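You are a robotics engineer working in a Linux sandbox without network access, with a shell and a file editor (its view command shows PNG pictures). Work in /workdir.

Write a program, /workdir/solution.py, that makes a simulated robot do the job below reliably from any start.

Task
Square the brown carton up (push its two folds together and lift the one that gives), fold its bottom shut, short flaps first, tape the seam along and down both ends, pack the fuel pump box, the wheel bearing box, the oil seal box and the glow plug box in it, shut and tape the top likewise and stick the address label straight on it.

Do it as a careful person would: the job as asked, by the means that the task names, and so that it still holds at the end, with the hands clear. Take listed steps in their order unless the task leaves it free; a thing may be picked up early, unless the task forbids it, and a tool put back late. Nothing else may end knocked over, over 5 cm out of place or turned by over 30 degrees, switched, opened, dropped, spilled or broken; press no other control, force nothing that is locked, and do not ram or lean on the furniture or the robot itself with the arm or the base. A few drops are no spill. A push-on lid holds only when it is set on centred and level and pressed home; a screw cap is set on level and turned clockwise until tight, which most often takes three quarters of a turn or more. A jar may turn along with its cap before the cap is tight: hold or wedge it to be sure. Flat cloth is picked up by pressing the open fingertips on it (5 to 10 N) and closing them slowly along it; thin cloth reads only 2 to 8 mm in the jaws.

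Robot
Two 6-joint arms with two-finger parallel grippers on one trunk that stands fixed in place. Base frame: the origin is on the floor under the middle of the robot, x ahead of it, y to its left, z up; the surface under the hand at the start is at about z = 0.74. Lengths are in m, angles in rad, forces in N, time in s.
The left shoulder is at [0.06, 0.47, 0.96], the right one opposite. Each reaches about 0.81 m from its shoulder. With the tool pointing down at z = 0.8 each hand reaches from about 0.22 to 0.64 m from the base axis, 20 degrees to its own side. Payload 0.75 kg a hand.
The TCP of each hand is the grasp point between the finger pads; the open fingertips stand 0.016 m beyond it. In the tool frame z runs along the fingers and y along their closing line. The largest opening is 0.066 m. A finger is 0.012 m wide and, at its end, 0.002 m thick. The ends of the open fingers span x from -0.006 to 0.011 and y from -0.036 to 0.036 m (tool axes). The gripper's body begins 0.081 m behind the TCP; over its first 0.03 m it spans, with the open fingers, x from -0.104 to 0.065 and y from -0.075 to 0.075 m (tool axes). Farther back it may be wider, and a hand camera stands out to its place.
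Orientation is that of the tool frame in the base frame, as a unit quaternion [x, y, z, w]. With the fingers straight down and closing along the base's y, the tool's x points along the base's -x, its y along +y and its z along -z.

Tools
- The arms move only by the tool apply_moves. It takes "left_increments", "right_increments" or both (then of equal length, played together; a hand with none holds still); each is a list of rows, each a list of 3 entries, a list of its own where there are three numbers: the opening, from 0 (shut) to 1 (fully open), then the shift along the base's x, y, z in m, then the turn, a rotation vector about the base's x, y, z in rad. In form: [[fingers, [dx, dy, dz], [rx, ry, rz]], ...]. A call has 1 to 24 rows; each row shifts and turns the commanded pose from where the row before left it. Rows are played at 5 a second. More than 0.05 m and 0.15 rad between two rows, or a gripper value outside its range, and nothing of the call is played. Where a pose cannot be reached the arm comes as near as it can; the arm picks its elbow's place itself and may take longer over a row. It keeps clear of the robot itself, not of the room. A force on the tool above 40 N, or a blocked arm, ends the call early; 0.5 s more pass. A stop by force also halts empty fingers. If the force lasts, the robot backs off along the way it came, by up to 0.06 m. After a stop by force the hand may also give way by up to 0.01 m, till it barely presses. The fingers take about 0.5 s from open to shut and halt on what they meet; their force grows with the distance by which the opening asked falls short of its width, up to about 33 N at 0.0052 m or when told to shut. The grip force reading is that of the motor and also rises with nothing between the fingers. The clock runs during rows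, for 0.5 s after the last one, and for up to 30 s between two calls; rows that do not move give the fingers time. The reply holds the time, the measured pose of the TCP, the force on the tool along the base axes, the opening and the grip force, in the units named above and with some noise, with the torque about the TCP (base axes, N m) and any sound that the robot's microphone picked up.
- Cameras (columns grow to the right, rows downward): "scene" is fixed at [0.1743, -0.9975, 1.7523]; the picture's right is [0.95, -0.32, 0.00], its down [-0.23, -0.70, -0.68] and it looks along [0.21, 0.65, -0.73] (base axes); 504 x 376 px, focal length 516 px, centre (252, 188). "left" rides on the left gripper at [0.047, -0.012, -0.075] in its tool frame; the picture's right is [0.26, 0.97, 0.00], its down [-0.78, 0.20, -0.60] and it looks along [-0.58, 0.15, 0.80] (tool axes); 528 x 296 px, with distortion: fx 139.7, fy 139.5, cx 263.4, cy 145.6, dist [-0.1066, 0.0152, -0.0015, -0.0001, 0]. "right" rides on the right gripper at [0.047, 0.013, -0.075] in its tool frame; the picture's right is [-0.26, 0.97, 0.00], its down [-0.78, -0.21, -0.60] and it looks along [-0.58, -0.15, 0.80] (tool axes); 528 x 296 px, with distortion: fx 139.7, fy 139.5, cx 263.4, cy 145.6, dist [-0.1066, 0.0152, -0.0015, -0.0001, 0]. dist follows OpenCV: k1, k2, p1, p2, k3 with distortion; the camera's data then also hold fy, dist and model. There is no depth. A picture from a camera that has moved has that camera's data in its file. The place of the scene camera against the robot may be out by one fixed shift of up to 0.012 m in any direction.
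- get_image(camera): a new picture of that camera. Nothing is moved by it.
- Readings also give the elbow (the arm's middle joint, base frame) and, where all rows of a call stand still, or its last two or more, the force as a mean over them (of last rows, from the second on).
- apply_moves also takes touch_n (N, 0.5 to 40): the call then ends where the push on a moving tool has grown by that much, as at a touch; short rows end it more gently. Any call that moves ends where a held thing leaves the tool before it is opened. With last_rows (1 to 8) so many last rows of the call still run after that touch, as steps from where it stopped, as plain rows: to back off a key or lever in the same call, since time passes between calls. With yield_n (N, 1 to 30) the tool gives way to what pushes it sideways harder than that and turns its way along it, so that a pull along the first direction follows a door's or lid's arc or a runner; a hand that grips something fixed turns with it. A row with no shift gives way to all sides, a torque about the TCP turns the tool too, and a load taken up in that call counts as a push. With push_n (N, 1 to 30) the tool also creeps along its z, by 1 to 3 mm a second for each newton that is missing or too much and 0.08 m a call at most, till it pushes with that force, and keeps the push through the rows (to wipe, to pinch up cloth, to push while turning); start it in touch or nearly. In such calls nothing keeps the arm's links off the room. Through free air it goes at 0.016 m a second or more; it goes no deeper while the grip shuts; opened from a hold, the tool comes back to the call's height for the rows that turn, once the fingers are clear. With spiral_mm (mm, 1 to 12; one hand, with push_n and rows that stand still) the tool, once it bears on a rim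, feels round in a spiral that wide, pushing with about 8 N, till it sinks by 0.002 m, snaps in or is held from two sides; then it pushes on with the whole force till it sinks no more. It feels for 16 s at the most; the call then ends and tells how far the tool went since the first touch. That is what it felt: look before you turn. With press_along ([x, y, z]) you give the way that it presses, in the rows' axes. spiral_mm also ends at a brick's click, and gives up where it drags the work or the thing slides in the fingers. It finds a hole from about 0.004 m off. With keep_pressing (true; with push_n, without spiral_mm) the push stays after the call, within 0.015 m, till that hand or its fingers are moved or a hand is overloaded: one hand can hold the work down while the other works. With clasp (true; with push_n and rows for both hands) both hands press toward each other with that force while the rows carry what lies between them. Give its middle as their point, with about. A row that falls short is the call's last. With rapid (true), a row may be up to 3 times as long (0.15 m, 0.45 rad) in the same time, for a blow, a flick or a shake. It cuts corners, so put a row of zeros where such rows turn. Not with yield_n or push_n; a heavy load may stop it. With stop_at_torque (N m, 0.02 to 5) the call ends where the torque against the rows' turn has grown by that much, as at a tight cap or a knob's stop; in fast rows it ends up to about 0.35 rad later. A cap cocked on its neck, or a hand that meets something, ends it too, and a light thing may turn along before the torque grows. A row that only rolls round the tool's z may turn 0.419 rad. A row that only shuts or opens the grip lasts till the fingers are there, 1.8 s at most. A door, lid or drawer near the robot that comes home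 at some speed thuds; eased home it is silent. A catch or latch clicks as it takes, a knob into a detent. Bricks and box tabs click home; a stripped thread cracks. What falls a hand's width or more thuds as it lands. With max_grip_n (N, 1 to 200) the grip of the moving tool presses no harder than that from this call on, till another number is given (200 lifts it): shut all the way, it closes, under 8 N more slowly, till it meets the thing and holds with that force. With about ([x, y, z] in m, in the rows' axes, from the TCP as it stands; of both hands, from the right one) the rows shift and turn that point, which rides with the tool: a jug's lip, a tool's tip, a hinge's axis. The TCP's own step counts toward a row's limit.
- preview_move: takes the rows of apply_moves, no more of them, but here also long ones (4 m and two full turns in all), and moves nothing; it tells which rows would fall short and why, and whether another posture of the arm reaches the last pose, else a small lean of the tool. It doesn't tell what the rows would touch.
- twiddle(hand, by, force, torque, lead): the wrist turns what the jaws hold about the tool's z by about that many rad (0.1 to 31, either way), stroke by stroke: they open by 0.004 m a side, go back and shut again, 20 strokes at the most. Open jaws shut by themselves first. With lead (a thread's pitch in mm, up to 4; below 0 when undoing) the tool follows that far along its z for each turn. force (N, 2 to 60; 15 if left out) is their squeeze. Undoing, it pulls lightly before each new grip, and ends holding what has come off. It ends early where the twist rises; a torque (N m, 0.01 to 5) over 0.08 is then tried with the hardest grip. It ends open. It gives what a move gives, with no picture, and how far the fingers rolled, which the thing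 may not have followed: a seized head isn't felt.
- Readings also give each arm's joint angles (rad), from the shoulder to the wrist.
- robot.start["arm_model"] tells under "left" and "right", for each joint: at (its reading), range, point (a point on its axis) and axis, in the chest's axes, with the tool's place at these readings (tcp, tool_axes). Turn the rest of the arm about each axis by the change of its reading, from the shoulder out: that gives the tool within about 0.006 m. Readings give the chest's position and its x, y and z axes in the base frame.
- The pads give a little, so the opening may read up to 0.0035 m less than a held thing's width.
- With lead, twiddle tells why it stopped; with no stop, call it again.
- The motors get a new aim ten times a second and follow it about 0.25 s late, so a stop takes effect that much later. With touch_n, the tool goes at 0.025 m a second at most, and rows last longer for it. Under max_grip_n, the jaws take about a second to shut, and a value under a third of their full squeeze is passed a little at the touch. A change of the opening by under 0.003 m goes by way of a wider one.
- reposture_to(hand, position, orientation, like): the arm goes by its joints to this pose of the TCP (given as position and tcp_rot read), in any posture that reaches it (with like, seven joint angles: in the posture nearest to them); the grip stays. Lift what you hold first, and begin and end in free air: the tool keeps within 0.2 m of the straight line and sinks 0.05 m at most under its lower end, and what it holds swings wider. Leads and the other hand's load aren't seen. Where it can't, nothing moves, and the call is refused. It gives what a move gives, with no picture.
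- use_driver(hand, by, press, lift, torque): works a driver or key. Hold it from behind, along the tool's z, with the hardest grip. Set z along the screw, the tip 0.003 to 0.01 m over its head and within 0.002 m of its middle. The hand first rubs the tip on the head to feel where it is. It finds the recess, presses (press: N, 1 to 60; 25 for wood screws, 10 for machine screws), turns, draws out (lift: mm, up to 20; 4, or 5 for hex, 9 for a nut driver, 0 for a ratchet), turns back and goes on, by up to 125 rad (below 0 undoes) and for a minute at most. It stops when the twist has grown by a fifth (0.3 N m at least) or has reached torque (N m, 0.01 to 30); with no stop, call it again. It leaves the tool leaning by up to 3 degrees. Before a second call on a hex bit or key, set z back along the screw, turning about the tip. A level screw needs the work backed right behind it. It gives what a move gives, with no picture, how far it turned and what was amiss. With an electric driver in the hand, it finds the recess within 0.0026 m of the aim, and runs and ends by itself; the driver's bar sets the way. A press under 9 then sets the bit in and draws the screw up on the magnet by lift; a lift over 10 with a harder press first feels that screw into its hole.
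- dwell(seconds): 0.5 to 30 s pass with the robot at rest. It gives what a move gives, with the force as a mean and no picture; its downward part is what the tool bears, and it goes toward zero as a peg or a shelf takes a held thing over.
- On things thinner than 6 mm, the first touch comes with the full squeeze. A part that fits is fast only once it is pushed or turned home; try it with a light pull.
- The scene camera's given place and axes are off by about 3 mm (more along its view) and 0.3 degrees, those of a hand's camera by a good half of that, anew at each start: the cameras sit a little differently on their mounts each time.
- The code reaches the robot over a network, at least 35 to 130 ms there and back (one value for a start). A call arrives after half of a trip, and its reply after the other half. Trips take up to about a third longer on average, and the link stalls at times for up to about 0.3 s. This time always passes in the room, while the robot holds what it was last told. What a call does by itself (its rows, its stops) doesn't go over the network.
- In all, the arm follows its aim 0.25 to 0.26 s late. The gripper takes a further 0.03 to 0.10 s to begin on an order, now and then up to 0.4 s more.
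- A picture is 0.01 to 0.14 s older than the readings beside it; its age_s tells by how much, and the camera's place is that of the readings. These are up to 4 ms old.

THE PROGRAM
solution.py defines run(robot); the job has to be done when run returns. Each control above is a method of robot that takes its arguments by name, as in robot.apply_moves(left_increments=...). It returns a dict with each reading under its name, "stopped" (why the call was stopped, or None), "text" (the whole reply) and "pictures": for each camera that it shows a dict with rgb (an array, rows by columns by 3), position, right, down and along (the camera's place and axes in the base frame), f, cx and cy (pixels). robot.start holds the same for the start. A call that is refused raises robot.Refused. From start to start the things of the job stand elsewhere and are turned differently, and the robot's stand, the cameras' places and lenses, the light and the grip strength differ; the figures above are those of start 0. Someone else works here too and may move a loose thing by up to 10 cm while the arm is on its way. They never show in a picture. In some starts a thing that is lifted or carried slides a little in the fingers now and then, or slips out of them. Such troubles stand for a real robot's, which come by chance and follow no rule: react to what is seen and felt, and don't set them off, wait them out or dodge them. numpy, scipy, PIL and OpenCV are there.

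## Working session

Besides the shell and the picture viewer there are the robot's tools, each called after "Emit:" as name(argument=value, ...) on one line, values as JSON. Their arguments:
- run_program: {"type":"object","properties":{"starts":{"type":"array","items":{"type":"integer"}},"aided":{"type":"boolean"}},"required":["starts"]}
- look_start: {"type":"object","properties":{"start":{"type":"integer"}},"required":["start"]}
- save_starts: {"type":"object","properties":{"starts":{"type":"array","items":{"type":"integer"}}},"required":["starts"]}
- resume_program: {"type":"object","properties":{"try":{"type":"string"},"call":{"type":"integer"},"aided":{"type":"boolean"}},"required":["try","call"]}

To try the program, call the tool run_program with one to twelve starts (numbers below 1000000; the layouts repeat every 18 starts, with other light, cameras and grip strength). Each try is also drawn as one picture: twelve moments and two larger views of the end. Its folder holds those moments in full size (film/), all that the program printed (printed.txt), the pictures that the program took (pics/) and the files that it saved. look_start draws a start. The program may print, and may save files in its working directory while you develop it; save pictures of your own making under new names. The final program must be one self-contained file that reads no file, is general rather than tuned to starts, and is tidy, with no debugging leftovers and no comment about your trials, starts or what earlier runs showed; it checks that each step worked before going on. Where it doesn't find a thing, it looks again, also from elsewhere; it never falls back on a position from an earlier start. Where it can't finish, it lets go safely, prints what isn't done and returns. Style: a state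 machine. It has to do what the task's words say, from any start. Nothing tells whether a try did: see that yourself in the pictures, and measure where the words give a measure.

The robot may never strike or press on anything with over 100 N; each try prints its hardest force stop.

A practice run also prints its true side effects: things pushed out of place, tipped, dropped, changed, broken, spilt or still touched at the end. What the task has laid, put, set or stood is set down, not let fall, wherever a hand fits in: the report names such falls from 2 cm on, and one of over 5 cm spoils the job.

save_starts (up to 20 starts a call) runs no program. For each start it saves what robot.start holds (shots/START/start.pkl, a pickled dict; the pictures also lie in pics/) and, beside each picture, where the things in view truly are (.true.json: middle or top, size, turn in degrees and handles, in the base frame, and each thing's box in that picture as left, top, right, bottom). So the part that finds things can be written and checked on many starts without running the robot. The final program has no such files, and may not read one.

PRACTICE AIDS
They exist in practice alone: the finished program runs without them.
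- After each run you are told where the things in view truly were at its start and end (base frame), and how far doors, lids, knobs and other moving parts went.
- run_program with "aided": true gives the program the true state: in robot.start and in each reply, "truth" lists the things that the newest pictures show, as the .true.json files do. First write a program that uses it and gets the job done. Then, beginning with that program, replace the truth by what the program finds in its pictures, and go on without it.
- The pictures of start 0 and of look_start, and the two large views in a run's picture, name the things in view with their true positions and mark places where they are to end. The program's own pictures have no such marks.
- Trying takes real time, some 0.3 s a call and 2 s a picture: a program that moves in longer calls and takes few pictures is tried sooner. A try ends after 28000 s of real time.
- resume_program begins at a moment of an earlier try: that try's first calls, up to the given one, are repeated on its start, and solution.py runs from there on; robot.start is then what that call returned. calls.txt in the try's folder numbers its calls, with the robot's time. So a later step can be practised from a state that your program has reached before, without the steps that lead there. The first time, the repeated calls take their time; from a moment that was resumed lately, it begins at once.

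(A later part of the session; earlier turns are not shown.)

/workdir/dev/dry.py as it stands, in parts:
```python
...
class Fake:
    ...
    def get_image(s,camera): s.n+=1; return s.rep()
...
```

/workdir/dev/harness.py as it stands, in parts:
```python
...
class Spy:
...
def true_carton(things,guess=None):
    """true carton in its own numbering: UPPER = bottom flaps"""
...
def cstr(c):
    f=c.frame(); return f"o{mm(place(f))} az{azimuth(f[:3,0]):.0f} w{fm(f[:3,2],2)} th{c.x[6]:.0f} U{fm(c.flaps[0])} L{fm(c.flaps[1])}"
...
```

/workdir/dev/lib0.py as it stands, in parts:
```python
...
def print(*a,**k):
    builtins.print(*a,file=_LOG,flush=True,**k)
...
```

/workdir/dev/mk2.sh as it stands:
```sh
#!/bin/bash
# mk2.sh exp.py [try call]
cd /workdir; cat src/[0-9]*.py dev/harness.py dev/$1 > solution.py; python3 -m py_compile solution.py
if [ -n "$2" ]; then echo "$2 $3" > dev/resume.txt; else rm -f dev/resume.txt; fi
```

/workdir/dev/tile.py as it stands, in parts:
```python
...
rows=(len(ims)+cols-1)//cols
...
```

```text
truly, at the start (base frame, m): brown carton middle [0.425, -0.127, 0.742], turned -90.0 degrees; fuel pump box middle [0.378, 0.225, 0.76], turned -78.0 degrees; brown carton inside top [0.38, -0.127, 0.818], turned -90.0 degrees; wheel bearing box middle [0.574, 0.017, 0.752], turned 171.0 degrees; oil seal box middle [0.428, 0.103, 0.756], turned -112.0 degrees; glow plug box middle [0.301, 0.192, 0.754], turned -104.0 degrees; address label middle [0.56, 0.133, 0.815], turned -90.0 degrees; brown carton front bottom flap middle [0.336, -0.127, 0.742], turned to 0.0 degrees (shut 90.0, open 0.0); brown carton left bottom flap middle [0.34, -0.092, 0.748], turned to 0.0 degrees (shut 90.0, open 0.0); brown carton back bottom flap middle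 [0.336, -0.277, 0.751], turned to 0.0 degrees (shut 90.0, open 0.0); brown carton left wall middle [0.425, -0.092, 0.748], turned to 2.0 degrees (shut 90.0, open 0.0); brown carton back wall middle [0.425, -0.277, 0.751], turned to 178.0 degrees (shut 90.0, open 0.0); brown carton right bottom flap middle [0.34, -0.312, 0.744], turned to -0.0 degrees (shut 90.0, open 0.0); brown carton right wall middle [0.425, -0.312, 0.744], turned to 2.0 degrees (shut 90.0, open 0.0); brown carton front top flap middle [0.514, -0.127, 0.742], turned to 0.0 degrees (shut 90.0, open 0.0); brown carton left top flap middle [0.51, -0.092, 0.748], turned to 0.0 degrees (shut 90.0, open 0.0)
truly, at the end (base frame, m): brown carton middle [0.425, -0.139, 0.792], turned -28.0 degrees; address label middle [0.406, -0.185, 0.845], turned -118.0 degrees; red tape gun middle [0.472, -0.541, 0.769], turned 10.0 degrees; label feeder middle [0.586, 0.133, 0.777], turned -90.0 degrees; folded blue t-shirt middle [0.459, -0.897, 0.769], turned -89.0 degrees; brown carton back wall middle [0.359, -0.277, 0.792], turned to 92.5 degrees (shut 90.0, open 0.0); folded blue t-shirt middle [0.476, -0.892, 0.749], turned -91.0 degrees; brown carton back top flap middle [0.377, -0.243, 0.843], turned to 89.9 degrees (shut 90.0, open 0.0)
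truly, parts that move: brown carton front bottom flap turns from 90 (shut) to 0 (open) degrees: 0 at the start, -5.3 to 90.4 on the way, 90 at the end; brown carton left bottom flap turns from 90 (shut) to 0 (open) degrees: 0 at the start, 0 to 117.5 on the way, 89.7 at the end; brown carton back bottom flap turns from 90 (shut) to 0 (open) degrees: 0 at the start, -20.5 to 90.3 on the way, 90 at the end; brown carton left wall turns from 90 (shut) to 0 (open) degrees: 2 at the start, 2 to 135 on the way, 87.5 at the end; brown carton back wall turns from 90 (shut) to 0 (open) degrees: 178 at the start, 45 to 178 on the way, 92.5 at the end; brown carton right bottom flap turns from 90 (shut) to 0 (open) degrees: -0 at the start, -0 to 111.1 on the way, 89.7 at the end; brown carton right wall turns from 90 (shut) to 0 (open) degrees: 2 at the start, 2 to 135 on the way, 87.5 at the end; brown carton front top flap turns from 90 (shut) to 0 (open) degrees: 0 at the start, -35.3 to 90.4 on the way, 90 at the end
pack: a move was cut short (stopped in row 1 (right hand): the held thing left the tool; the commanded pose is now the measured one)
pack: the left hand did not meet the wheel bearing box
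tape: a move was cut short (stopped in row 18 (right hand): the held thing left the tool; the commanded pose is now the measured one)
fetch_gun: a move was cut short (stopped in row 10 (right hand): the held thing left the tool; the commanded pose is now the measured one)

start 128: the program ran to its end; ended at 1223 s after 872 calls; force stops 0; side effects: none; picture: runs/113_start128/film.png
truly, at the start (base frame, m): fuel pump box middle [0.52, 0.108, 0.76], turned 25.0 degrees; brown carton inside top [0.426, -0.188, 0.818], turned -94.0 degrees; wheel bearing box middle [0.366, 0.074, 0.752], turned -168.0 degrees; oil seal box middle [0.514, -0.001, 0.756], turned -82.0 degrees; glow plug box middle [0.387, 0.147, 0.754], turned -177.0 degrees; address label middle [0.636, 0.106, 0.815], turned -72.0 degrees; brown carton back wall middle [0.461, -0.341, 0.751], turned to 178.0 degrees (shut 90.0, open 0.0); brown carton back bottom flap middle [0.372, -0.335, 0.751], turned to 0.0 degrees (shut 90.0, open 0.0); brown carton back top flap middle [0.549, -0.347, 0.751], turned to 0.0 degrees (shut 90.0, open 0.0); brown carton front bottom flap middle [0.382, -0.185, 0.742], turned to 0.0 degrees (shut 90.0, open 0.0); brown carton left wall middle [0.473, -0.156, 0.748], turned to 2.0 degrees (shut 90.0, open 0.0); brown carton left bottom flap middle [0.388, -0.15, 0.748], turned to 0.0 degrees (shut 90.0, open 0.0); brown carton left top flap middle [0.558, -0.162, 0.748], turned to 0.0 degrees (shut 90.0, open 0.0); label feeder middle [0.66, 0.114, 0.777], turned -72.0 degrees; red tape gun middle [0.536, -0.594, 0.769], turned 9.0 degrees; leaflet middle [0.804, -0.255, 0.873], turned -85.0 degrees
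truly, at the end (base frame, m): brown carton middle [0.434, -0.133, 0.792], turned -30.0 degrees; address label middle [0.414, -0.181, 0.845], turned -120.0 degrees; brown carton back top flap middle [0.383, -0.236, 0.843], turned to 90.0 degrees (shut 90.0, open 0.0); brown carton front top flap middle [0.416, -0.166, 0.843], turned to 90.0 degrees (shut 90.0, open 0.0); brown carton left top flap middle [0.336, -0.163, 0.839], turned to 89.7 degrees (shut 90.0, open 0.0); brown carton back wall middle [0.364, -0.269, 0.792], turned to 92.5 degrees (shut 90.0, open 0.0); brown carton left wall middle [0.302, -0.146, 0.792], turned to 87.5 degrees (shut 90.0, open 0.0)
truly, parts that move: brown carton back wall turns from 90 (shut) to 0 (open) degrees: 178 at the start, 45 to 178 on the way, 92.5 at the end; brown carton back bottom flap turns from 90 (shut) to 0 (open) degrees: 0 at the start, -22.9 to 90.3 on the way, 90 at the end; brown carton back top flap turns from 90 (shut) to 0 (open) degrees: 0 at the start, -46.1 to 90.3 on the way, 90 at the end; brown carton front bottom flap turns from 90 (shut) to 0 (open) degrees: 0 at the start, -5.9 to 90.4 on the way, 90 at the end; brown carton left wall turns from 90 (shut) to 0 (open) degrees: 2 at the start, 2 to 135 on the way, 87.5 at the end; brown carton left bottom flap turns from 90 (shut) to 0 (open) degrees: 0 at the start, 0 to 113.4 on the way, 89.7 at the end; brown carton left top flap turns from 90 (shut) to 0 (open) degrees: 0 at the start, -1.3 to 110.7 on the way, 89.7 at the end; brown carton front top flap turns from 90 (shut) to 0 (open) degrees: 0 at the start, -35.3 to 90.4 on the way, 90 at the end

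start 129: the program ran to its end; ended at 1486 s after 1035 calls; force stops 0; side effects: none; picture: runs/113_start129/film.png
truly, at the start (base frame, m): fuel pump box middle [0.51, 0.195, 0.76], turned -82.0 degrees; brown carton inside top [0.458, -0.129, 0.818], turned -119.0 degrees; wheel bearing box middle [0.407, 0.069, 0.752], turned -130.0 degrees; oil seal box middle [0.516, 0.065, 0.756], turned -12.0 degrees; glow plug box middle [0.351, 0.204, 0.754], turned 145.0 degrees; address label middle [0.633, 0.177, 0.815], turned -110.0 degrees; brown carton left bottom flap middle [0.439, -0.079, 0.748], turned to 0.0 degrees (shut 90.0, open 0.0); label feeder middle [0.658, 0.169, 0.777], turned -110.0 degrees; brown carton back bottom flap middle [0.347, -0.24, 0.751], turned to 0.0 degrees (shut 90.0, open 0.0); brown carton front bottom flap middle [0.419, -0.108, 0.742], turned to 0.0 degrees (shut 90.0, open 0.0); brown carton right bottom flap middle [0.333, -0.272, 0.744], turned to -0.0 degrees (shut 90.0, open 0.0); brown carton back wall middle [0.425, -0.282, 0.751], turned to 178.0 degrees (shut 90.0, open 0.0); brown carton left wall middle [0.514, -0.12, 0.748], turned to 2.0 degrees (shut 90.0, open 0.0); brown carton right wall middle [0.408, -0.313, 0.744], turned to 2.0 degrees (shut 90.0, open 0.0); brown carton back top flap middle [0.503, -0.325, 0.751], turned to 0.0 degrees (shut 90.0, open 0.0)
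truly, at the end (base frame, m): brown carton middle [0.449, -0.134, 0.792], turned -27.0 degrees; address label middle [0.425, -0.182, 0.845], turned -118.0 degrees; brown carton back top flap middle [0.402, -0.239, 0.843], turned to 90.0 degrees (shut 90.0, open 0.0); brown carton right top flap middle [0.481, -0.238, 0.839], turned to 89.8 degrees (shut 90.0, open 0.0); brown carton front top flap middle [0.431, -0.168, 0.843], turned to 90.1 degrees (shut 90.0, open 0.0); brown carton back wall middle [0.384, -0.273, 0.792], turned to 92.5 degrees (shut 90.0, open 0.0); brown carton right wall middle [0.516, -0.255, 0.792], turned to 87.5 degrees (shut 90.0, open 0.0); brown carton left top flap middle [0.352, -0.168, 0.839], turned to 89.8 degrees (shut 90.0, open 0.0); red tape gun middle [0.537, -0.477, 0.769], turned 12.0 degrees; brown carton left wall middle [0.317, -0.152, 0.792], turned to 87.5 degrees (shut 90.0, open 0.0); label feeder middle [0.658, 0.169, 0.777], turned -110.0 degrees
truly, parts that move: brown carton left bottom flap turns from 90 (shut) to 0 (open) degrees: 0 at the start, 0 to 121.5 on the way, 89.7 at the end; brown carton back bottom flap turns from 90 (shut) to 0 (open) degrees: 0 at the start, -24.9 to 90.3 on the way, 90 at the end; brown carton front bottom flap turns from 90 (shut) to 0 (open) degrees: 0 at the start, -5.9 to 90.4 on the way, 90 at the end; brown carton right bottom flap turns from 90 (shut) to 0 (open) degrees: -0 at the start, -0 to 112.2 on the way, 89.7 at the end; brown carton back wall turns from 90 (shut) to 0 (open) degrees: 178 at the start, 45 to 178 on the way, 92.5 at the end; brown carton left wall turns from 90 (shut) to 0 (open) degrees: 2 at the start, 2 to 135 on the way, 87.5 at the end; brown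 carton right wall turns from 90 (shut) to 0 (open) degrees: 2 at the start, 2 to 135 on the way, 87.5 at the end; brown carton back top flap turns from 90 (shut) to 0 (open) degrees: 0 at the start, -45.2 to 90.3 on the way, 90 at the end
tape: a move was cut short (stopped in row 3 (right hand): the held thing left the tool; the commanded pose is now the measured one)

start 130: the program ran to its end; ended at 1488 s after 1041 calls; force stops 0; side effects: none; picture: runs/113_start130/film.png
truly, at the start (base frame, m): fuel pump box middle [0.499, 0.108, 0.76], turned -65.0 degrees; brown carton inside top [0.43, -0.177, 0.818], turned -90.0 degrees; wheel bearing box middle [0.361, -0.005, 0.752], turned 19.0 degrees; oil seal box middle [0.504, -0.023, 0.756], turned 6.0 degrees; glow plug box middle [0.37, 0.138, 0.754], turned -94.0 degrees; address label middle [0.61, 0.083, 0.815], turned -90.0 degrees; brown carton left bottom flap middle [0.39, -0.142, 0.748], turned to 0.0 degrees (shut 90.0, open 0.0); brown carton front bottom flap middle [0.386, -0.177, 0.742], turned to 0.0 degrees (shut 90.0, open 0.0); brown carton left wall middle [0.475, -0.142, 0.748], turned to 2.0 degrees (shut 90.0, open 0.0); brown carton back bottom flap middle [0.386, -0.327, 0.751], turned to 0.0 degrees (shut 90.0, open 0.0); brown carton back wall middle [0.475, -0.327, 0.751], turned to 178.0 degrees (shut 90.0, open 0.0); brown carton right bottom flap middle [0.39, -0.362, 0.744], turned to -0.0 degrees (shut 90.0, open 0.0); brown carton right wall middle [0.475, -0.362, 0.744], turned to 2.0 degrees (shut 90.0, open 0.0); brown carton left top flap middle [0.56, -0.142, 0.748], turned to 0.0 degrees (shut 90.0, open 0.0); brown carton front top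 flap middle [0.564, -0.177, 0.742], turned to 0.0 degrees (shut 90.0, open 0.0); brown carton back top flap middle [0.564, -0.327, 0.751], turned to 0.0 degrees (shut 90.0, open 0.0)
truly, at the end (base frame, m): brown carton middle [0.454, -0.159, 0.792], turned -30.0 degrees; address label middle [0.412, -0.196, 0.845], turned -120.0 degrees; red tape gun middle [0.523, -0.59, 0.769], turned 10.0 degrees; brown carton back wall middle [0.384, -0.296, 0.792], turned to 92.5 degrees (shut 90.0, open 0.0); brown carton back top flap middle [0.403, -0.263, 0.843], turned to 90.0 degrees (shut 90.0, open 0.0); label feeder middle [0.636, 0.083, 0.777], turned -90.0 degrees; brown carton right top flap middle [0.482, -0.265, 0.839], turned to 89.7 degrees (shut 90.0, open 0.0)
truly, parts that move: brown carton left bottom flap turns from 90 (shut) to 0 (open) degrees: 0 at the start, 0 to 120.1 on the way, 89.7 at the end; brown carton front bottom flap turns from 90 (shut) to 0 (open) degrees: 0 at the start, -5.6 to 90.4 on the way, 90 at the end; brown carton left wall turns from 90 (shut) to 0 (open) degrees: 2 at the start, 2 to 135 on the way, 87.5 at the end; brown carton back bottom flap turns from 90 (shut) to 0 (open) degrees: 0 at the start, -23.1 to 90.3 on the way, 90 at the end; brown carton back wall turns from 90 (shut) to 0 (open) degrees: 178 at the start, 45 to 178 on the way, 92.5 at the end; brown carton right bottom flap turns from 90 (shut) to 0 (open) degrees: -0 at the start, -0 to 112.1 on the way, 89.7 at the end; brown carton right wall turns from 90 (shut) to 0 (open) degrees: 2 at the start, 2 to 135 on the way, 87.5 at the end; brown carton left top flap turns from 90 (shut) to 0 (open) degrees: 0 at the start, -1 to 110.7 on the way,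 89.7 at the end
put_gun_back: a move was cut short (stopped in row 13 (right hand): the held thing left the tool; the commanded pose is now the measured one)
put_gun_back: a move was cut short (stopped in row 4 (right hand): the held thing left the tool; the commanded pose is now the measured one)

start 131: the program ran to its end; ended at 1817 s after 1184 calls; force stops 0; side effects: none; picture: runs/113_start131/film.png
truly, at the start (base frame, m): fuel pump box middle [0.428, 0.136, 0.76], turned -9.0 degrees; brown carton inside top [0.38, -0.227, 0.818], turned -90.0 degrees; wheel bearing box middle [0.529, -0.08, 0.752], turned -93.0 degrees; oil seal box middle [0.429, -0.041, 0.756], turned -59.0 degrees; glow plug box middle [0.442, 0.051, 0.754], turned 169.0 degrees; address label middle [0.56, 0.033, 0.815], turned -90.0 degrees; brown carton front bottom flap middle [0.336, -0.227, 0.742], turned to 0.0 degrees (shut 90.0, open 0.0); brown carton left bottom flap middle [0.34, -0.192, 0.748], turned to 0.0 degrees (shut 90.0, open 0.0); brown carton back bottom flap middle [0.336, -0.377, 0.751], turned to 0.0 degrees (shut 90.0, open 0.0); brown carton left wall middle [0.425, -0.192, 0.748], turned to 2.0 degrees (shut 90.0, open 0.0); brown carton back wall middle [0.425, -0.377, 0.751], turned to 178.0 degrees (shut 90.0, open 0.0); brown carton left top flap middle [0.51, -0.192, 0.748], turned to 0.0 degrees (shut 90.0, open 0.0); brown carton back top flap middle [0.514, -0.377, 0.751], turned to 0.0 degrees (shut 90.0, open 0.0); label feeder middle [0.586, 0.033, 0.777], turned -90.0 degrees
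truly, at the end (base frame, m): brown carton middle [0.426, -0.149, 0.792], turned -29.0 degrees; address label middle [0.408, -0.197, 0.845], turned -118.0 degrees; brown carton back top flap middle [0.376, -0.254, 0.843], turned to 90.0 degrees (shut 90.0, open 0.0); brown carton front top flap middle [0.408, -0.183, 0.843], turned to 90.0 degrees (shut 90.0, open 0.0); brown carton left top flap middle [0.328, -0.182, 0.839], turned to 89.7 degrees (shut 90.0, open 0.0); brown carton back wall middle [0.358, -0.287, 0.792], turned to 92.5 degrees (shut 90.0, open 0.0); brown carton left wall middle [0.294, -0.165, 0.792], turned to 87.5 degrees (shut 90.0, open 0.0)
truly, parts that move: brown carton front bottom flap turns from 90 (shut) to 0 (open) degrees: 0 at the start, -5.8 to 90.3 on the way, 90 at the end; brown carton left bottom flap turns from 90 (shut) to 0 (open) degrees: 0 at the start, 0 to 115.9 on the way, 89.7 at the end; brown carton back bottom flap turns from 90 (shut) to 0 (open) degrees: 0 at the start, -18.9 to 90.3 on the way, 90 at the end; brown carton left wall turns from 90 (shut) to 0 (open) degrees: 2 at the start, 2 to 135 on the way, 87.5 at the end; brown carton back wall turns from 90 (shut) to 0 (open) degrees: 178 at the start, 45 to 178 on the way, 92.5 at the end; brown carton left top flap turns from 90 (shut) to 0 (open) degrees: 0 at the start, -1 to 110.6 on the way, 89.7 at the end; brown carton back top flap turns from 90 (shut) to 0 (open) degrees: 0 at the start, -45.1 to 90.3 on the way, 90 at the end; brown carton front top flap turns from 90 (shut) to 0 (open) degrees: 0 at the start, -34.5 to 90.4 on the way, 90 at the end
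tape: the roller does not bear on the carton's wall
put_gun_back: a move was cut short (stopped in row 12 (right hand): the held thing left the tool; the commanded pose is now the measured one)
put_gun_back: a move was cut short (stopped in row 1 (right hand): the held thing left the tool; the commanded pose is now the measured one)

start 132: the program ran to its end; ended at 1328 s after 910 calls; force stops 0; side effects: none; picture: runs/113_start132/film.png
truly, at the start (base frame, m): fuel pump box middle [0.494, 0.2, 0.76], turned -114.0 degrees; brown carton inside top [0.432, -0.158, 0.818], turned -83.0 degrees; wheel bearing box middle [0.39, 0.116, 0.752], turned -63.0 degrees; oil seal box middle [0.478, 0.039, 0.756], turned 173.0 degrees; glow plug box middle [0.392, 0.223, 0.754], turned 106.0 degrees; address label middle [0.6, 0.175, 0.815], turned -97.0 degrees; brown carton left bottom flap middle [0.387, -0.129, 0.748], turned to 0.0 degrees (shut 90.0, open 0.0); brown carton front bottom flap middle [0.388, -0.164, 0.742], turned to 0.0 degrees (shut 90.0, open 0.0); brown carton left wall middle [0.471, -0.118, 0.748], turned to 2.0 degrees (shut 90.0, open 0.0); brown carton back bottom flap middle [0.406, -0.313, 0.751], turned to 0.0 degrees (shut 90.0, open 0.0); brown carton back wall middle [0.495, -0.301, 0.751], turned to 178.0 degrees (shut 90.0, open 0.0); brown carton right bottom flap middle [0.415, -0.347, 0.744], turned to -0.0 degrees (shut 90.0, open 0.0); brown carton left top flap middle [0.556, -0.107, 0.748], turned to 0.0 degrees (shut 90.0, open 0.0); brown carton front top flap middle [0.564, -0.142, 0.742], turned to 0.0 degrees (shut 90.0, open 0.0); brown carton right wall middle [0.499, -0.337, 0.744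], turned to 2.0 degrees (shut 90.0, open 0.0); brown carton back top flap middle [0.583, -0.29, 0.751], turned to 0.0 degrees (shut 90.0, open 0.0)
truly, at the end (base frame, m): brown carton middle [0.453, -0.137, 0.792], turned -29.0 degrees; address label middle [0.431, -0.188, 0.845], turned -120.0 degrees; red tape gun middle [0.559, -0.553, 0.769], turned 7.0 degrees; label feeder middle [0.625, 0.172, 0.777], turned -97.0 degrees; brown carton back wall middle [0.384, -0.274, 0.792], turned to 92.4 degrees (shut 90.0, open 0.0); brown carton back top flap middle [0.402, -0.241, 0.843], turned to 90.0 degrees (shut 90.0, open 0.0); folded blue t-shirt middle [0.509, -0.897, 0.769], turned -89.0 degrees; folded blue t-shirt middle [0.526, -0.892, 0.749], turned -91.0 degrees
truly, parts that move: brown carton left bottom flap turns from 90 (shut) to 0 (open) degrees: 0 at the start, 0 to 133.6 on the way, 89.7 at the end; brown carton front bottom flap turns from 90 (shut) to 0 (open) degrees: 0 at the start, -4.9 to 90.4 on the way, 90 at the end; brown carton left wall turns from 90 (shut) to 0 (open) degrees: 2 at the start, 2 to 135 on the way, 87.6 at the end; brown carton back bottom flap turns from 90 (shut) to 0 (open) degrees: 0 at the start, -19 to 90.3 on the way, 90 at the end; brown carton back wall turns from 90 (shut) to 0 (open) degrees: 178 at the start, 45 to 178 on the way, 92.4 at the end; brown carton right bottom flap turns from 90 (shut) to 0 (open) degrees: -0 at the start, -0 to 112.4 on the way, 89.7 at the end; brown carton left top flap turns from 90 (shut) to 0 (open) degrees: 0 at the start, -0.5 to 110.6 on the way, 89.7 at the end; brown carton front top flap turns from 90 (shut) to 0 (open) degrees: 0 at the start, -35.3 to 90.4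 on the way, 90.1 at the end
pack: a move was cut short (stopped in row 7 (left hand): the held thing left the tool; the commanded pose is now the measured one)

start 133: the program ran to its end; ended at 1327 s after 896 calls; force stops 0; side effects: none; picture: runs/113_start133/film.png
truly, at the start (base frame, m): fuel pump box middle [0.479, 0.196, 0.76], turned 88.0 degrees; brown carton inside top [0.374, -0.138, 0.818], turned -67.0 degrees; wheel bearing box middle [0.303, 0.066, 0.752], turned -91.0 degrees; oil seal box middle [0.476, 0.097, 0.756], turned 156.0 degrees; glow plug box middle [0.396, 0.1, 0.754], turned -90.0 degrees; address label middle [0.589, 0.177, 0.815], turned -89.0 degrees; brown carton left bottom flap middle [0.323, -0.122, 0.748], turned to 0.0 degrees (shut 90.0, open 0.0); brown carton front bottom flap middle [0.333, -0.155, 0.742], turned to 0.0 degrees (shut 90.0, open 0.0); brown carton left wall middle [0.401, -0.089, 0.748], turned to 2.0 degrees (shut 90.0, open 0.0); brown carton back bottom flap middle [0.391, -0.294, 0.751], turned to 0.0 degrees (shut 90.0, open 0.0); brown carton left top flap middle [0.479, -0.056, 0.748], turned to 0.0 degrees (shut 90.0, open 0.0); brown carton back wall middle [0.473, -0.259, 0.751], turned to 178.0 degrees (shut 90.0, open 0.0); brown carton front top flap middle [0.497, -0.086, 0.742], turned to 0.0 degrees (shut 90.0, open 0.0); label feeder middle [0.615, 0.177, 0.777], turned -89.0 degrees; brown carton right bottom flap middle [0.408, -0.324, 0.744], turned to -0.0 degrees (shut 90.0, open 0.0); brown carton right wall middle [0.487, -0.292, 0.744], turned to 2.0 degrees (shut 90.0, open 0.0)
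truly, at the end (base frame, m): brown carton middle [0.414, -0.129, 0.792], turned -29.0 degrees; address label middle [0.398, -0.175, 0.845], turned -119.0 degrees; brown carton right top flap middle [0.444, -0.234, 0.839], turned to 89.7 degrees (shut 90.0, open 0.0); brown carton back top flap middle [0.364, -0.233, 0.843], turned to 90.0 degrees (shut 90.0, open 0.0); brown carton right wall middle [0.478, -0.251, 0.792], turned to 87.5 degrees (shut 90.0, open 0.0); brown carton front top flap middle [0.396, -0.162, 0.843], turned to 90.0 degrees (shut 90.0, open 0.0); brown carton back wall middle [0.346, -0.266, 0.792], turned to 92.5 degrees (shut 90.0, open 0.0); brown carton left top flap middle [0.316, -0.16, 0.839], turned to 89.7 degrees (shut 90.0, open 0.0); red tape gun middle [0.505, -0.488, 0.769], turned 11.0 degrees; label feeder middle [0.615, 0.177, 0.777], turned -89.0 degrees; brown carton left wall middle [0.282, -0.143, 0.792], turned to 87.5 degrees (shut 90.0, open 0.0)
truly, parts that move: brown carton left bottom flap turns from 90 (shut) to 0 (open) degrees: 0 at the start, -0.4 to 115.2 on the way, 89.7 at the end; brown carton front bottom flap turns from 90 (shut) to 0 (open) degrees: 0 at the start, -6.1 to 90.4 on the way, 90 at the end; brown carton left wall turns from 90 (shut) to 0 (open) degrees: 2 at the start, 2 to 135 on the way, 87.5 at the end; brown carton back bottom flap turns from 90 (shut) to 0 (open) degrees: 0 at the start, -24.4 to 90.3 on the way, 90 at the end; brown carton left top flap turns from 90 (shut) to 0 (open) degrees: 0 at the start, -0.9 to 110.6 on the way, 89.7 at the end; brown carton back wall turns from 90 (shut) to 0 (open) degrees: 178 at the start, 45 to 178 on the way, 92.5 at the end; brown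 carton front top flap turns from 90 (shut) to 0 (open) degrees: 0 at the start, -34.2 to 90.4 on the way, 90 at the end; brown carton right bottom flap turns from 90 (shut) to 0 (open) degrees: -0 at the start, -0 to 111.7 on the way, 89.7 at the end
pack: a move was cut short (stopped in row 9 (right hand): the held thing left the tool; the commanded pose is now the measured one)

start 134: the program ran to its end; ended at 1241 s after 886 calls; force stops 0; side effects: none; picture: runs/113_start134/film.png
truly, at the start (base frame, m): fuel pump box middle [0.44, 0.286, 0.76], turned 167.0 degrees; brown carton inside top [0.379, -0.099, 0.818], turned -97.0 degrees; wheel bearing box middle [0.324, 0.098, 0.752], turned 89.0 degrees; oil seal box middle [0.437, 0.179, 0.756], turned -123.0 degrees; glow plug box middle [0.328, 0.198, 0.754], turned -11.0 degrees; address label middle [0.561, 0.187, 0.815], turned -66.0 degrees; brown carton left wall middle [0.428, -0.07, 0.748], turned to 2.0 degrees (shut 90.0, open 0.0); brown carton front bottom flap middle [0.335, -0.093, 0.742], turned to 0.0 degrees (shut 90.0, open 0.0); brown carton left bottom flap middle [0.344, -0.059, 0.748], turned to 0.0 degrees (shut 90.0, open 0.0); brown carton back wall middle [0.405, -0.253, 0.751], turned to 178.0 degrees (shut 90.0, open 0.0); brown carton back bottom flap middle [0.317, -0.242, 0.751], turned to 0.0 degrees (shut 90.0, open 0.0); brown carton left top flap middle [0.512, -0.08, 0.748], turned to 0.0 degrees (shut 90.0, open 0.0); brown carton front top flap middle [0.512, -0.115, 0.742], turned to 0.0 degrees (shut 90.0, open 0.0); brown carton back top flap middle [0.493, -0.264, 0.751], turned to 0.0 degrees (shut 90.0, open 0.0); label feeder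 middle [0.585, 0.197, 0.777], turned -66.0 degrees; red tape gun middle [0.565, -0.473, 0.769], turned 6.0 degrees
truly, at the end (base frame, m): brown carton middle [0.415, -0.138, 0.792], turned -29.0 degrees; address label middle [0.395, -0.188, 0.845], turned -120.0 degrees; brown carton back top flap middle [0.364, -0.242, 0.843], turned to 90.1 degrees (shut 90.0, open 0.0); brown carton front top flap middle [0.396, -0.172, 0.843], turned to 90.1 degrees (shut 90.0, open 0.0); brown carton left top flap middle [0.317, -0.169, 0.839], turned to 89.8 degrees (shut 90.0, open 0.0); brown carton back wall middle [0.345, -0.275, 0.792], turned to 92.5 degrees (shut 90.0, open 0.0); brown carton left wall middle [0.283, -0.152, 0.792], turned to 87.5 degrees (shut 90.0, open 0.0); red tape gun middle [0.57, -0.463, 0.769], turned 12.0 degrees; label feeder middle [0.585, 0.197, 0.777], turned -66.0 degrees
truly, parts that move: brown carton left wall turns from 90 (shut) to 0 (open) degrees: 2 at the start, 2 to 135 on the way, 87.5 at the end; brown carton front bottom flap turns from 90 (shut) to 0 (open) degrees: 0 at the start, -4.4 to 90.4 on the way, 90 at the end; brown carton left bottom flap turns from 90 (shut) to 0 (open) degrees: 0 at the start, 0 to 114.7 on the way, 89.7 at the end; brown carton back wall turns from 90 (shut) to 0 (open) degrees: 178 at the start, 45 to 178 on the way, 92.5 at the end; brown carton back bottom flap turns from 90 (shut) to 0 (open) degrees: 0 at the start, -17.6 to 90.3 on the way, 90 at the end; brown carton left top flap turns from 90 (shut) to 0 (open) degrees: 0 at the start, -0.2 to 110.7 on the way, 89.8 at the end; brown carton front top flap turns from 90 (shut) to 0 (open) degrees: 0 at the start, -33 to 90.4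 on the way, 90.1 at the end; brown carton back top flap turns from 90 (shut) to 0 (open) degrees: 0 at the start, -46 to 90.3 on the way, 90.1 at the end

start 135: the program ran to its end; ended at 1440 s after 964 calls; force stops 0; side effects: none; picture: runs/113_start135/film.png
truly, at the start (base frame, m): fuel pump box middle [0.417, 0.181, 0.76], turned 72.0 degrees; brown carton inside top [0.356, -0.153, 0.818], turned -85.0 degrees; wheel bearing box middle [0.298, 0.028, 0.752], turned -1.0 degrees; oil seal box middle [0.415, 0.045, 0.756], turned -101.0 degrees; glow plug box middle [0.3, 0.14, 0.754], turned 82.0 degrees; address label middle [0.539, 0.17, 0.815], turned -105.0 degrees; brown carton back wall middle [0.414, -0.298, 0.751], turned to 178.0 degrees (shut 90.0, open 0.0); brown carton back top flap middle [0.503, -0.29, 0.751], turned to 0.0 degrees (shut 90.0, open 0.0); brown carton right wall middle [0.417, -0.333, 0.744], turned to 2.0 degrees (shut 90.0, open 0.0); brown carton back bottom flap middle [0.326, -0.306, 0.751], turned to 0.0 degrees (shut 90.0, open 0.0); brown carton right top flap middle [0.502, -0.325, 0.744], turned to -0.0 degrees (shut 90.0, open 0.0); brown carton right bottom flap middle [0.333, -0.341, 0.744], turned to -0.0 degrees (shut 90.0, open 0.0); brown carton left wall middle [0.397, -0.114, 0.748], turned to 2.0 degrees (shut 90.0, open 0.0); brown carton front top flap middle [0.489, -0.141, 0.742], turned to 0.0 degrees (shut 90.0, open 0.0); brown carton left top flap middle [0.481, -0.106, 0.748], turned to 0.0 degrees (shut 90.0, open 0.0); brown carton front bottom flap middle [0.312, -0.157, 0.742], turned to 0.0 degrees (shut 90.0, open 0.0)
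truly, at the end (base frame, m): brown carton middle [0.417, -0.132, 0.792], turned -29.0 degrees; address label middle [0.395, -0.183, 0.845], turned -119.0 degrees; brown carton right top flap middle [0.446, -0.238, 0.839], turned to 89.8 degrees (shut 90.0, open 0.0); brown carton back top flap middle [0.366, -0.236, 0.843], turned to 90.0 degrees (shut 90.0, open 0.0); brown carton right wall middle [0.48, -0.255, 0.792], turned to 87.4 degrees (shut 90.0, open 0.0); brown carton front top flap middle [0.398, -0.165, 0.843], turned to 90.1 degrees (shut 90.0, open 0.0); brown carton back wall middle [0.348, -0.269, 0.792], turned to 92.6 degrees (shut 90.0, open 0.0); brown carton left top flap middle [0.318, -0.163, 0.839], turned to 89.8 degrees (shut 90.0, open 0.0); label feeder middle [0.564, 0.163, 0.777], turned -105.0 degrees; red tape gun middle [0.454, -0.574, 0.769], turned 15.0 degrees; leaflet middle [0.683, -0.187, 0.873], turned -79.0 degrees; brown carton left wall middle [0.284, -0.146, 0.792], turned to 87.4 degrees (shut 90.0, open 0.0)
truly, parts that move: brown carton back wall turns from 90 (shut) to 0 (open) degrees: 178 at the start, 45 to 178 on the way, 92.6 at the end; brown carton back top flap turns from 90 (shut) to 0 (open) degrees: 0 at the start, -45.8 to 90.3 on the way, 90 at the end; brown carton right wall turns from 90 (shut) to 0 (open) degrees: 2 at the start, 2 to 135 on the way, 87.4 at the end; brown carton back bottom flap turns from 90 (shut) to 0 (open) degrees: 0 at the start, -30.2 to 90.3 on the way, 90 at the end; brown carton right top flap turns from 90 (shut) to 0 (open) degrees: -0 at the start, -0 to 109.7 on the way, 89.8 at the end; brown carton right bottom flap turns from 90 (shut) to 0 (open) degrees: -0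 at the start, -0 to 113.3 on the way, 89.7 at the end; brown carton left wall turns from 90 (shut) to 0 (open) degrees: 2 at the start, 2 to 135 on the way, 87.4 at the end; brown carton front top flap turns from 90 (shut) to 0 (open) degrees: 0 at the start, -34.8 to 90.4 on the way, 90.1 at the end
pack: a move was cut short (stopped in row 10 (right hand): the held thing left the tool; the commanded pose is now the measured one)
```

```bash
cd /workdir; ls runs/113_start124/film runs/113_start124/pics | head -24 | tr '\n' ' '; cat dev/tile.py; ls dev | tr '\n' ' '
```

```text
runs/113_start124/film: 00_0s.png 01_106s.png 02_188s.png 03_360s.png 04_471s.png 05_642s.png 06_781s.png 07_994s.png 08_1086s.png 09_1115s.png 10_1222s.png 11_1309s.png  runs/113_start124/pics: 000_left.json 000_left.png 000_right.json 000_right.png 000_scene.json 000_scene.png 003_right.json 003_right.png 006_right.json #!/usr/bin/env python3
import sys,cv2,numpy as np,os
# tile.py out cols scale files...
out,cols,sc=sys.argv[1],int(sys.argv[2]),float(sys.argv[3])
ims=[]
for f in sys.argv[4:]:
    crop=None
    if '@' in f: f,c=f.split('@'); crop=list(map(int,c.split(',')))
    im=cv2.imread(f)
    if crop: im=im[crop[1]:crop[3],crop[0]:crop[2]]
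    im=cv2.resize(im,None,fx=sc,fy=sc,interpolation=cv2.INTER_CUBIC if sc>1 else cv2.INTER_AREA)
    cv2.putText(im,os.path.basename(f)[:-4],(3,14),0,0.5,(0,255,255),1)
    ims.append(im)
h=max(i.shape[0] for i in ims); w=max(i.shape[1] for i in ims)
rows=(len(ims)+cols-1)//cols
g=np.zeros((rows*h,cols*w,3),np.uint8)
for k,im in enumerate(ims): g[k//cols*h:k//cols*h+im.shape[0],k%cols*w:k%cols*w+im.shape[1]]=im
cv2.imwrite('/workdir/v/'+out+'.png',g)
a1.py ana.py brief.py cam.py dry.py dry2.py dry3.py dry4.py dryall.sh drypatch.py e1.py e2.py e3.py e4.py e5.py e6.py e7.py e8.py f1.py f2.py f3.py final.sh g1.py g2.py g3.py g4.py g5.py g6.py g7.py h1.py h2.py h3.py h4.py h5.py h6.py h7.py h8.py h9.py harness.py kin.py last.sh layouts.py lib0.py lib1.py mk.sh mk2.sh moved.py off.py offl.py pnp.py s1.py s2.py s3.py show.sh shown.sh sub.py t1.py tile.py track.py unwrap.py vbox.py vis0.py world.pkl x1.py x10.py x11.py x12.py x13.py x2.py x3.py x4.py x5.py x6.py x7.py x8.py x9.py 
```

```bash
cd /workdir; cat > /tmp/ends.py <<'E'
import sys,glob,cv2,numpy as np,os
run=sys.argv[1]; rows=[]
for d in sorted(glob.glob(f'/workdir/runs/{run}_start*')):
    R=sorted(glob.glob(d+'/pics/*_right.png'),key=lambda f:int(os.path.basename(f).split('_')[0]))
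    S=sorted(glob.glob(d+'/pics/*_scene.png'),key=lambda f:int(os.path.basename(f).split('_')[0]))
    e=cv2.imread(sorted(glob.glob(d+'/film/*.png'))[-1]); h,w=e.shape[:2]
    ims=[cv2.resize(cv2.imread(f)[0:230,70:460],(254,150),interpolation=cv2.INTER_AREA) for f in (R[-4],R[-3],R[-1])]
    im=np.hstack(ims); cv2.putText(im,d[-3:],(3,14),0,0.55,(0,255,255),2); rows.append(im)
cv2.imwrite('/workdir/v/ends.png',np.hstack([np.vstack(rows[:6]),np.vstack(rows[6:])]))
E
python3 /tmp/ends.py 113; python3 dev/tile.py ends2 4 0.75 $(for s in 124 125 126 127 128 129 130 131 132 133 134 135; do ls runs/113_start$s/film/11_*; done)
```

```text
(no output)
```

View /workdir/v/ends.png

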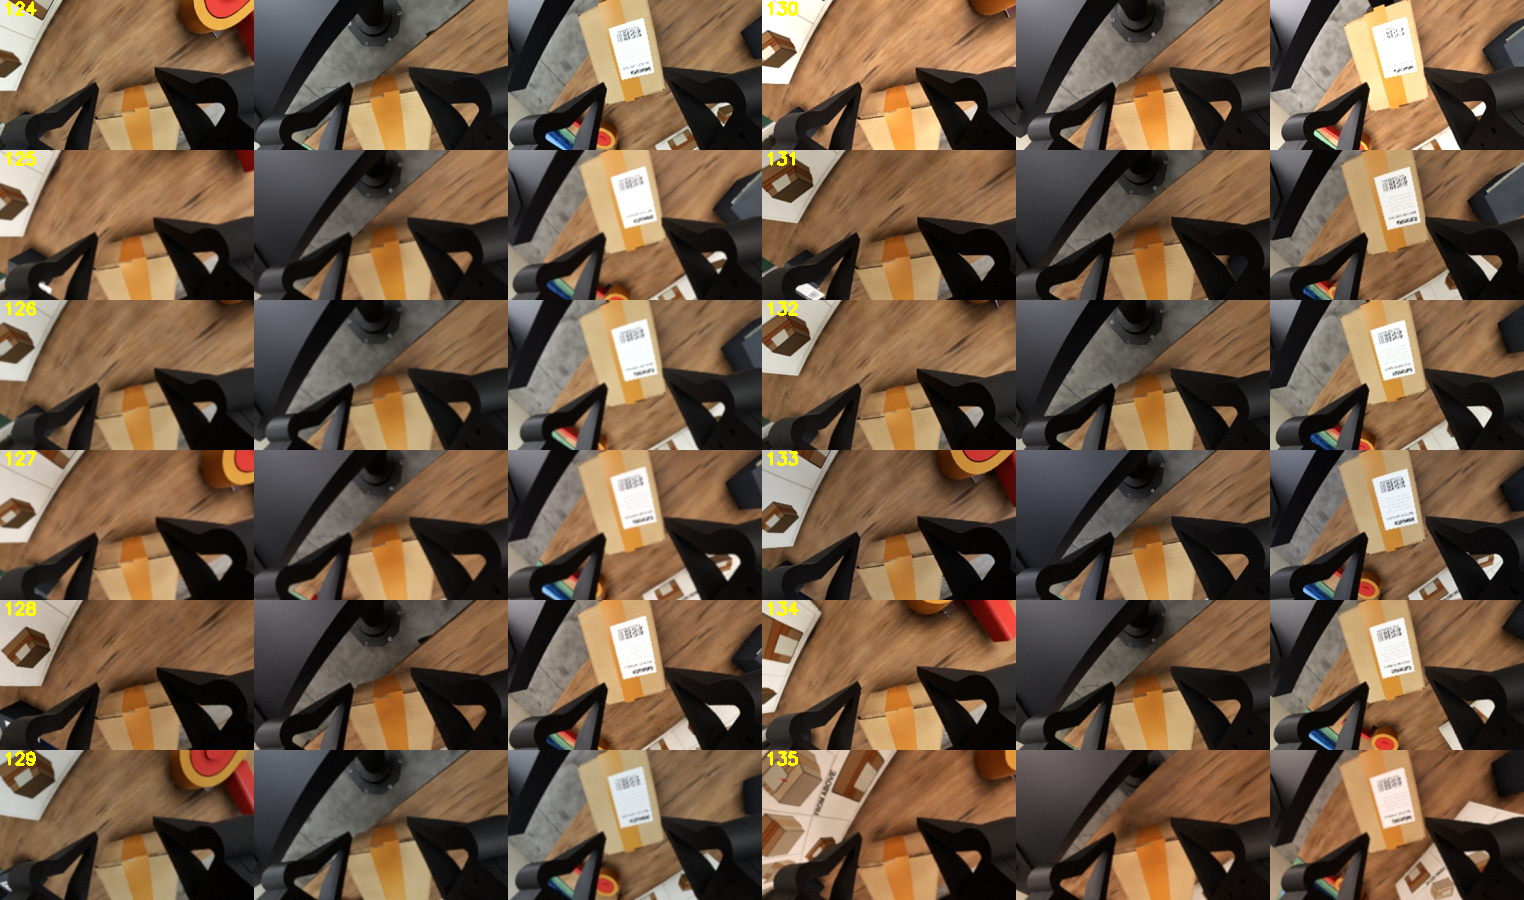

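View /workdir/v/ends2.png

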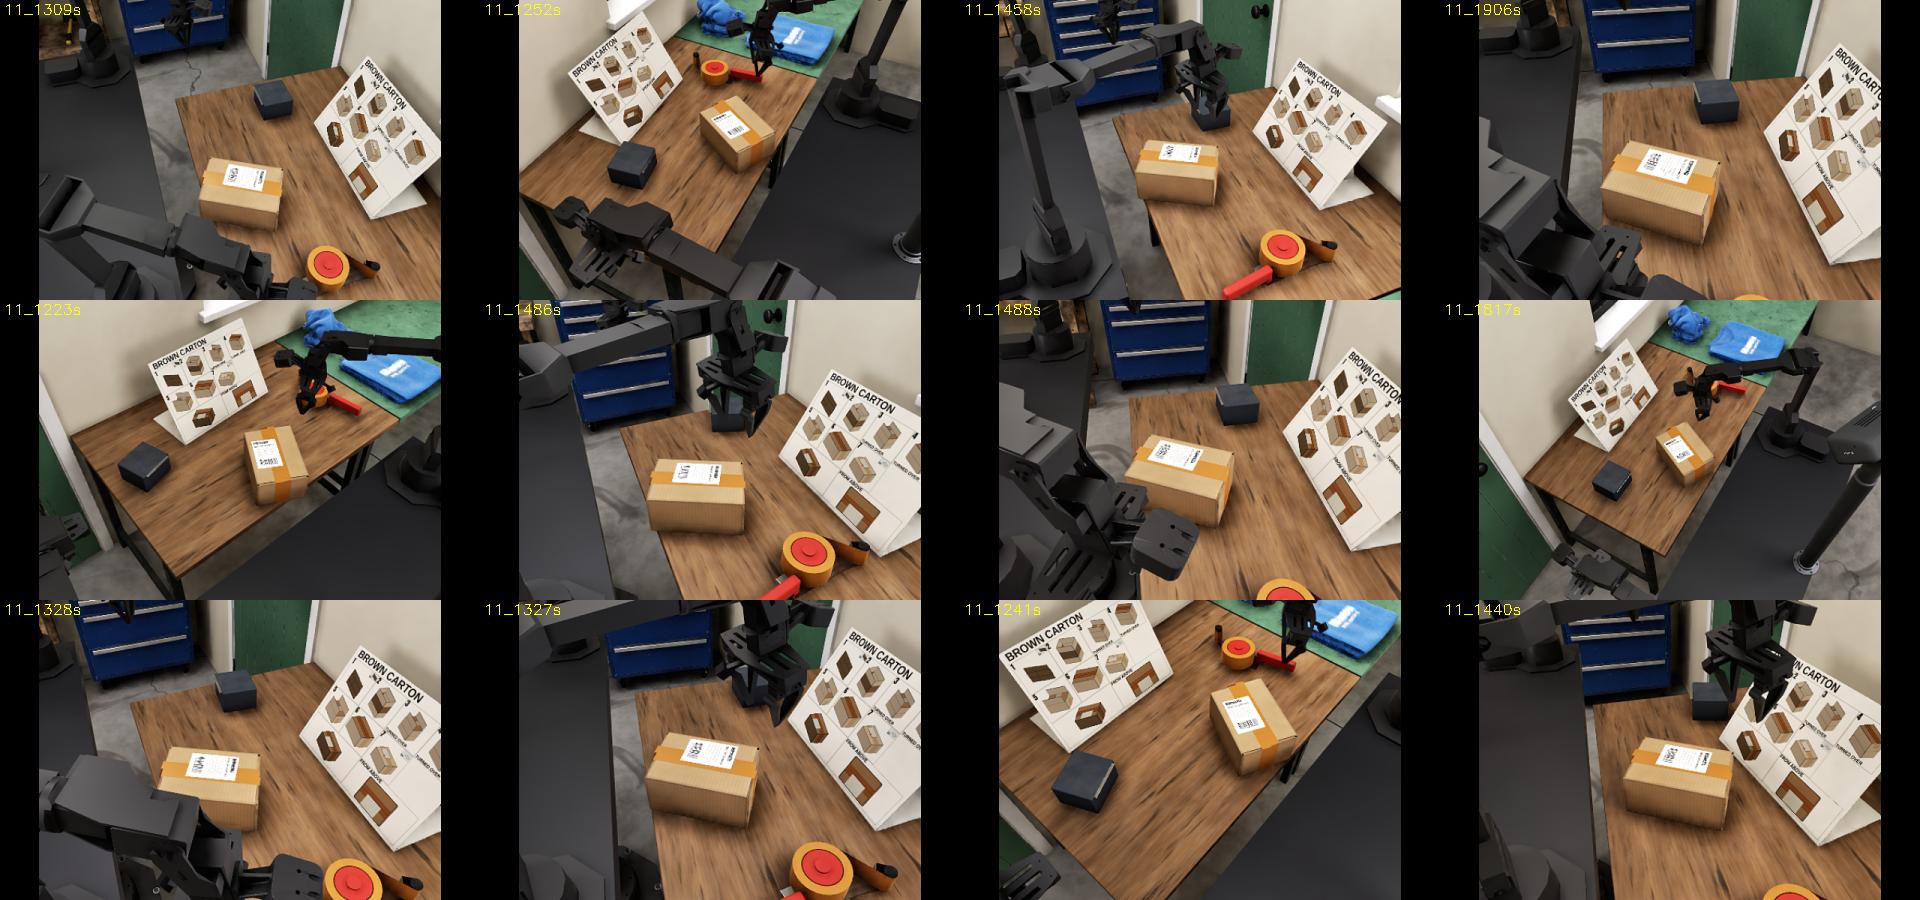

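```bash
cd /workdir; grep -n "stopped\|limit" runs/113_start126/calls.txt | cut -c1-200; head -3 runs/113_start126/calls.txt | cut -c1-250; cat dev/x11.py; ls runs/113_start126/film; cat runs/113_start131/printed.txt | cut -c1-100; grep -n "stopped\|left the tool" runs/113_start131/calls.txt | cut -c1-160
```

```text
1 0.8 s reposture_to
2 3.0 s apply_moves
3 3.0 s get_image
def run(robot):
    global SPY
    SPY=Spy(robot); print(robot.start['text'][-900:] if 0 else [l for l in robot.start['text'].split('\n') if re.match('heard|right_(pos|con|tor|grip|tcp)|left_(pos|con)',l)])
    d={}
    for c in ('scene','left','right'): SPY.get_image(camera=c); d.update(SPY.fresh)
    c=true_carton(d); print(c and cstr(c)); t=d.get('red tape gun'); print(t)
    if c and t:
        f=inv(c.frame()); print('centre',mm(apply(f,t['centre'])),'handle',mm(apply(f,t['handles'][0])))
00_0s.png
01_103s.png
02_219s.png
03_430s.png
04_543s.png
05_730s.png
06_1012s.png
07_1108s.png
08_1190s.png
09_1254s.png
10_1379s.png
11_1458s.png
tape: the roller does not bear on the carton's wall
put_gun_back: a move was cut short (stopped in row 12 (right hand): the held thing left the tool; th
put_gun_back: a move was cut short (stopped in row 1 (right hand): the held thing left the tool; the
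```

```bash
cd /workdir; ls runs/113_start126/pics/*.png | xargs -n1 basename | sed 's/.png//; s/_right/r/; s/_left/l/; s/_scene/s/' | sort -n | tr '\n' ' ' | cut -c1-900; echo; sed -n 100,150p runs/113_start126/calls.txt | awk '{printf "%s:%s:%s ",$1,$2,substr($4,1,5)}'; echo; ls runs/113_start131/pics/*.png | xargs -n1 basename | sed 's/.png//; s/_right/r/; s/_left/l/; s/_scene/s/' | sort -n | tr '\n' ' '
```

```text
000l 000r 000s 003r 006r 009l 011l 014l 016l 019l 024r 026r 029r 031r 035r 037s 044l 045r 046s 047l 048r 049s 084r 085s 091l 093l 095l 108l 109r 110s 116r 117l 118s 120r 121l 122s 129r 130l 131s 161l 163l 165l 169r 171r 174r 178r 180s 232l 234l 236l 239r 241r 244r 247r 249s 257r 258s 269r 270s 290r 291l 292s 328r 329l 330s 333r 334s 335r 336s 340r 341s 348r 349l 350s 354r 355l 356s 426r 427s 431r 434r 435s 465r 466l 467s 475r 476l 477s 493r 494l 495s 499l 505l 525l 529r 535r 558r 562r 567r 577r 578l 579s 593r 594s 598r 599r 605r 606r 611l 612l 615l 646l 648l 650l 653r 655r 657r 659r 662s 665r 666r 670r 693r 699r 705r 717r 718l 719s 733r 734s 738r 739r 745r 765r 770r 771r 778r 789r 790l 791s 805r 806s 809l 811l 829l 833r 834r 840r 854r 855l 856s 871r 872s 883r 884s 898r 899s 920r 921l 922s 954r 955l 956s 959r 960s 966r 967s 975r 976l 977s 980r 981l 982s 1055r 1056s 1060r 1063r 1064s 1067l

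100:156.7:apply 101:156.8:get_i 102:156.9:get_i 103:156.9:get_i 104:158.2:apply 105:158.9:apply 106:159.7:apply 107:160.4:apply 108:162.8:apply 109:164.2:apply 110:164.2:get_i 111:164.3:get_i 112:164.4:get_i 113:168.7:apply 114:169.7:apply 115:170.4:apply 116:171.2:apply 117:171.9:apply 118:175.7:apply 119:176.5:apply 120:177.2:apply 121:178.3:apply 122:179.0:apply 123:180.2:apply 124:181.5:apply 125:182.9:apply 126:184.2:apply 127:185.0:repos 128:186.0:apply 129:187.1:apply 130:188.5:apply 131:189.8:apply 132:191.2:apply 133:192.0:repos 134:193.4:apply 135:196.2:apply 136:197.3:repos 137:200.4:apply 138:201.3:apply 139:201.4:get_i 140:203.3:apply 141:203.3:get_i 142:205.4:apply 143:205.4:get_i 144:207.3:apply 145:209.6:apply 146:209.7:get_i 147:211.5:apply 148:211.6:get_i 149:213.9:apply 150:215.4:apply 
000l 000r 000s 003r 006r 009l 012l 014l 017l 019l 024r 026r 029r 031r 035r 037s 040r 041s 058r 059s 065l 067r 068s 103r 104s 110l 112l 114l 130l 131r 132s 138r 139l 140s 142r 143l 144s 150r 151l 152s 164r 165s 179r 180s 207r 208l 209s 245r 246l 247s 251r 252s 258r 259s 267r 268l 269s 273r 274l 275s 324l 326l 329l 332r 334r 336r 338r 340s 344r 345s 386l 388l 391l 394r 396r 398r 400r 402s 406r 407s 412r 413s 419r 420l 421s 428r 429s 446l 448l 450l 454r 456r 458r 460r 462s 512l 514l 516l 519r 521r 523r 525r 527s 547r 548l 549s 580r 581l 582s 585r 586s 592r 593s 599r 600l 601s 605r 606l 607s 675r 676s 680r 683r 684s 710r 711l 712s 719r 720l 721s 740r 741l 742s 746l 752l 772l 776r 777r 783r 799r 800l 801s 814r 815s 819r 825r 847r 852r 854r 870r 871l 872s 884r 885s 889r 893r 908r 909l 910s 922r 923s 926l 927l 933l 954l 959r 965r 979r 980l 981s 994r 995s 1006r 1007s 1017r 1018s 1040r 1041l 1042s 1074r 1075l 1076s 1078r 1079s 1082r 1083s 1090r 1091l 1092s 1096r 1097l 1098s 1165l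 1167l 1169l 1172r 1174r 1176r 1178r 1180s 1182r 1186r 1187s 1190l 1191s 1202r 1203s 1227r 1228s 
```

```bash
cd /workdir; cat > dev/x14.py <<'E'
def run(robot):
    global SPY
    SPY=Spy(robot); print([l for l in robot.start['text'].split('\n') if re.match('heard|stopped|right_(pos|con|tor|tcp)',l)])
    d={}
    for c in ('scene','left','right'): SPY.get_image(camera=c); d.update(SPY.fresh)
    c=true_carton(d); print(c and cstr(c))
E
dev/mk2.sh x14.py
```

```text
(no output)
```

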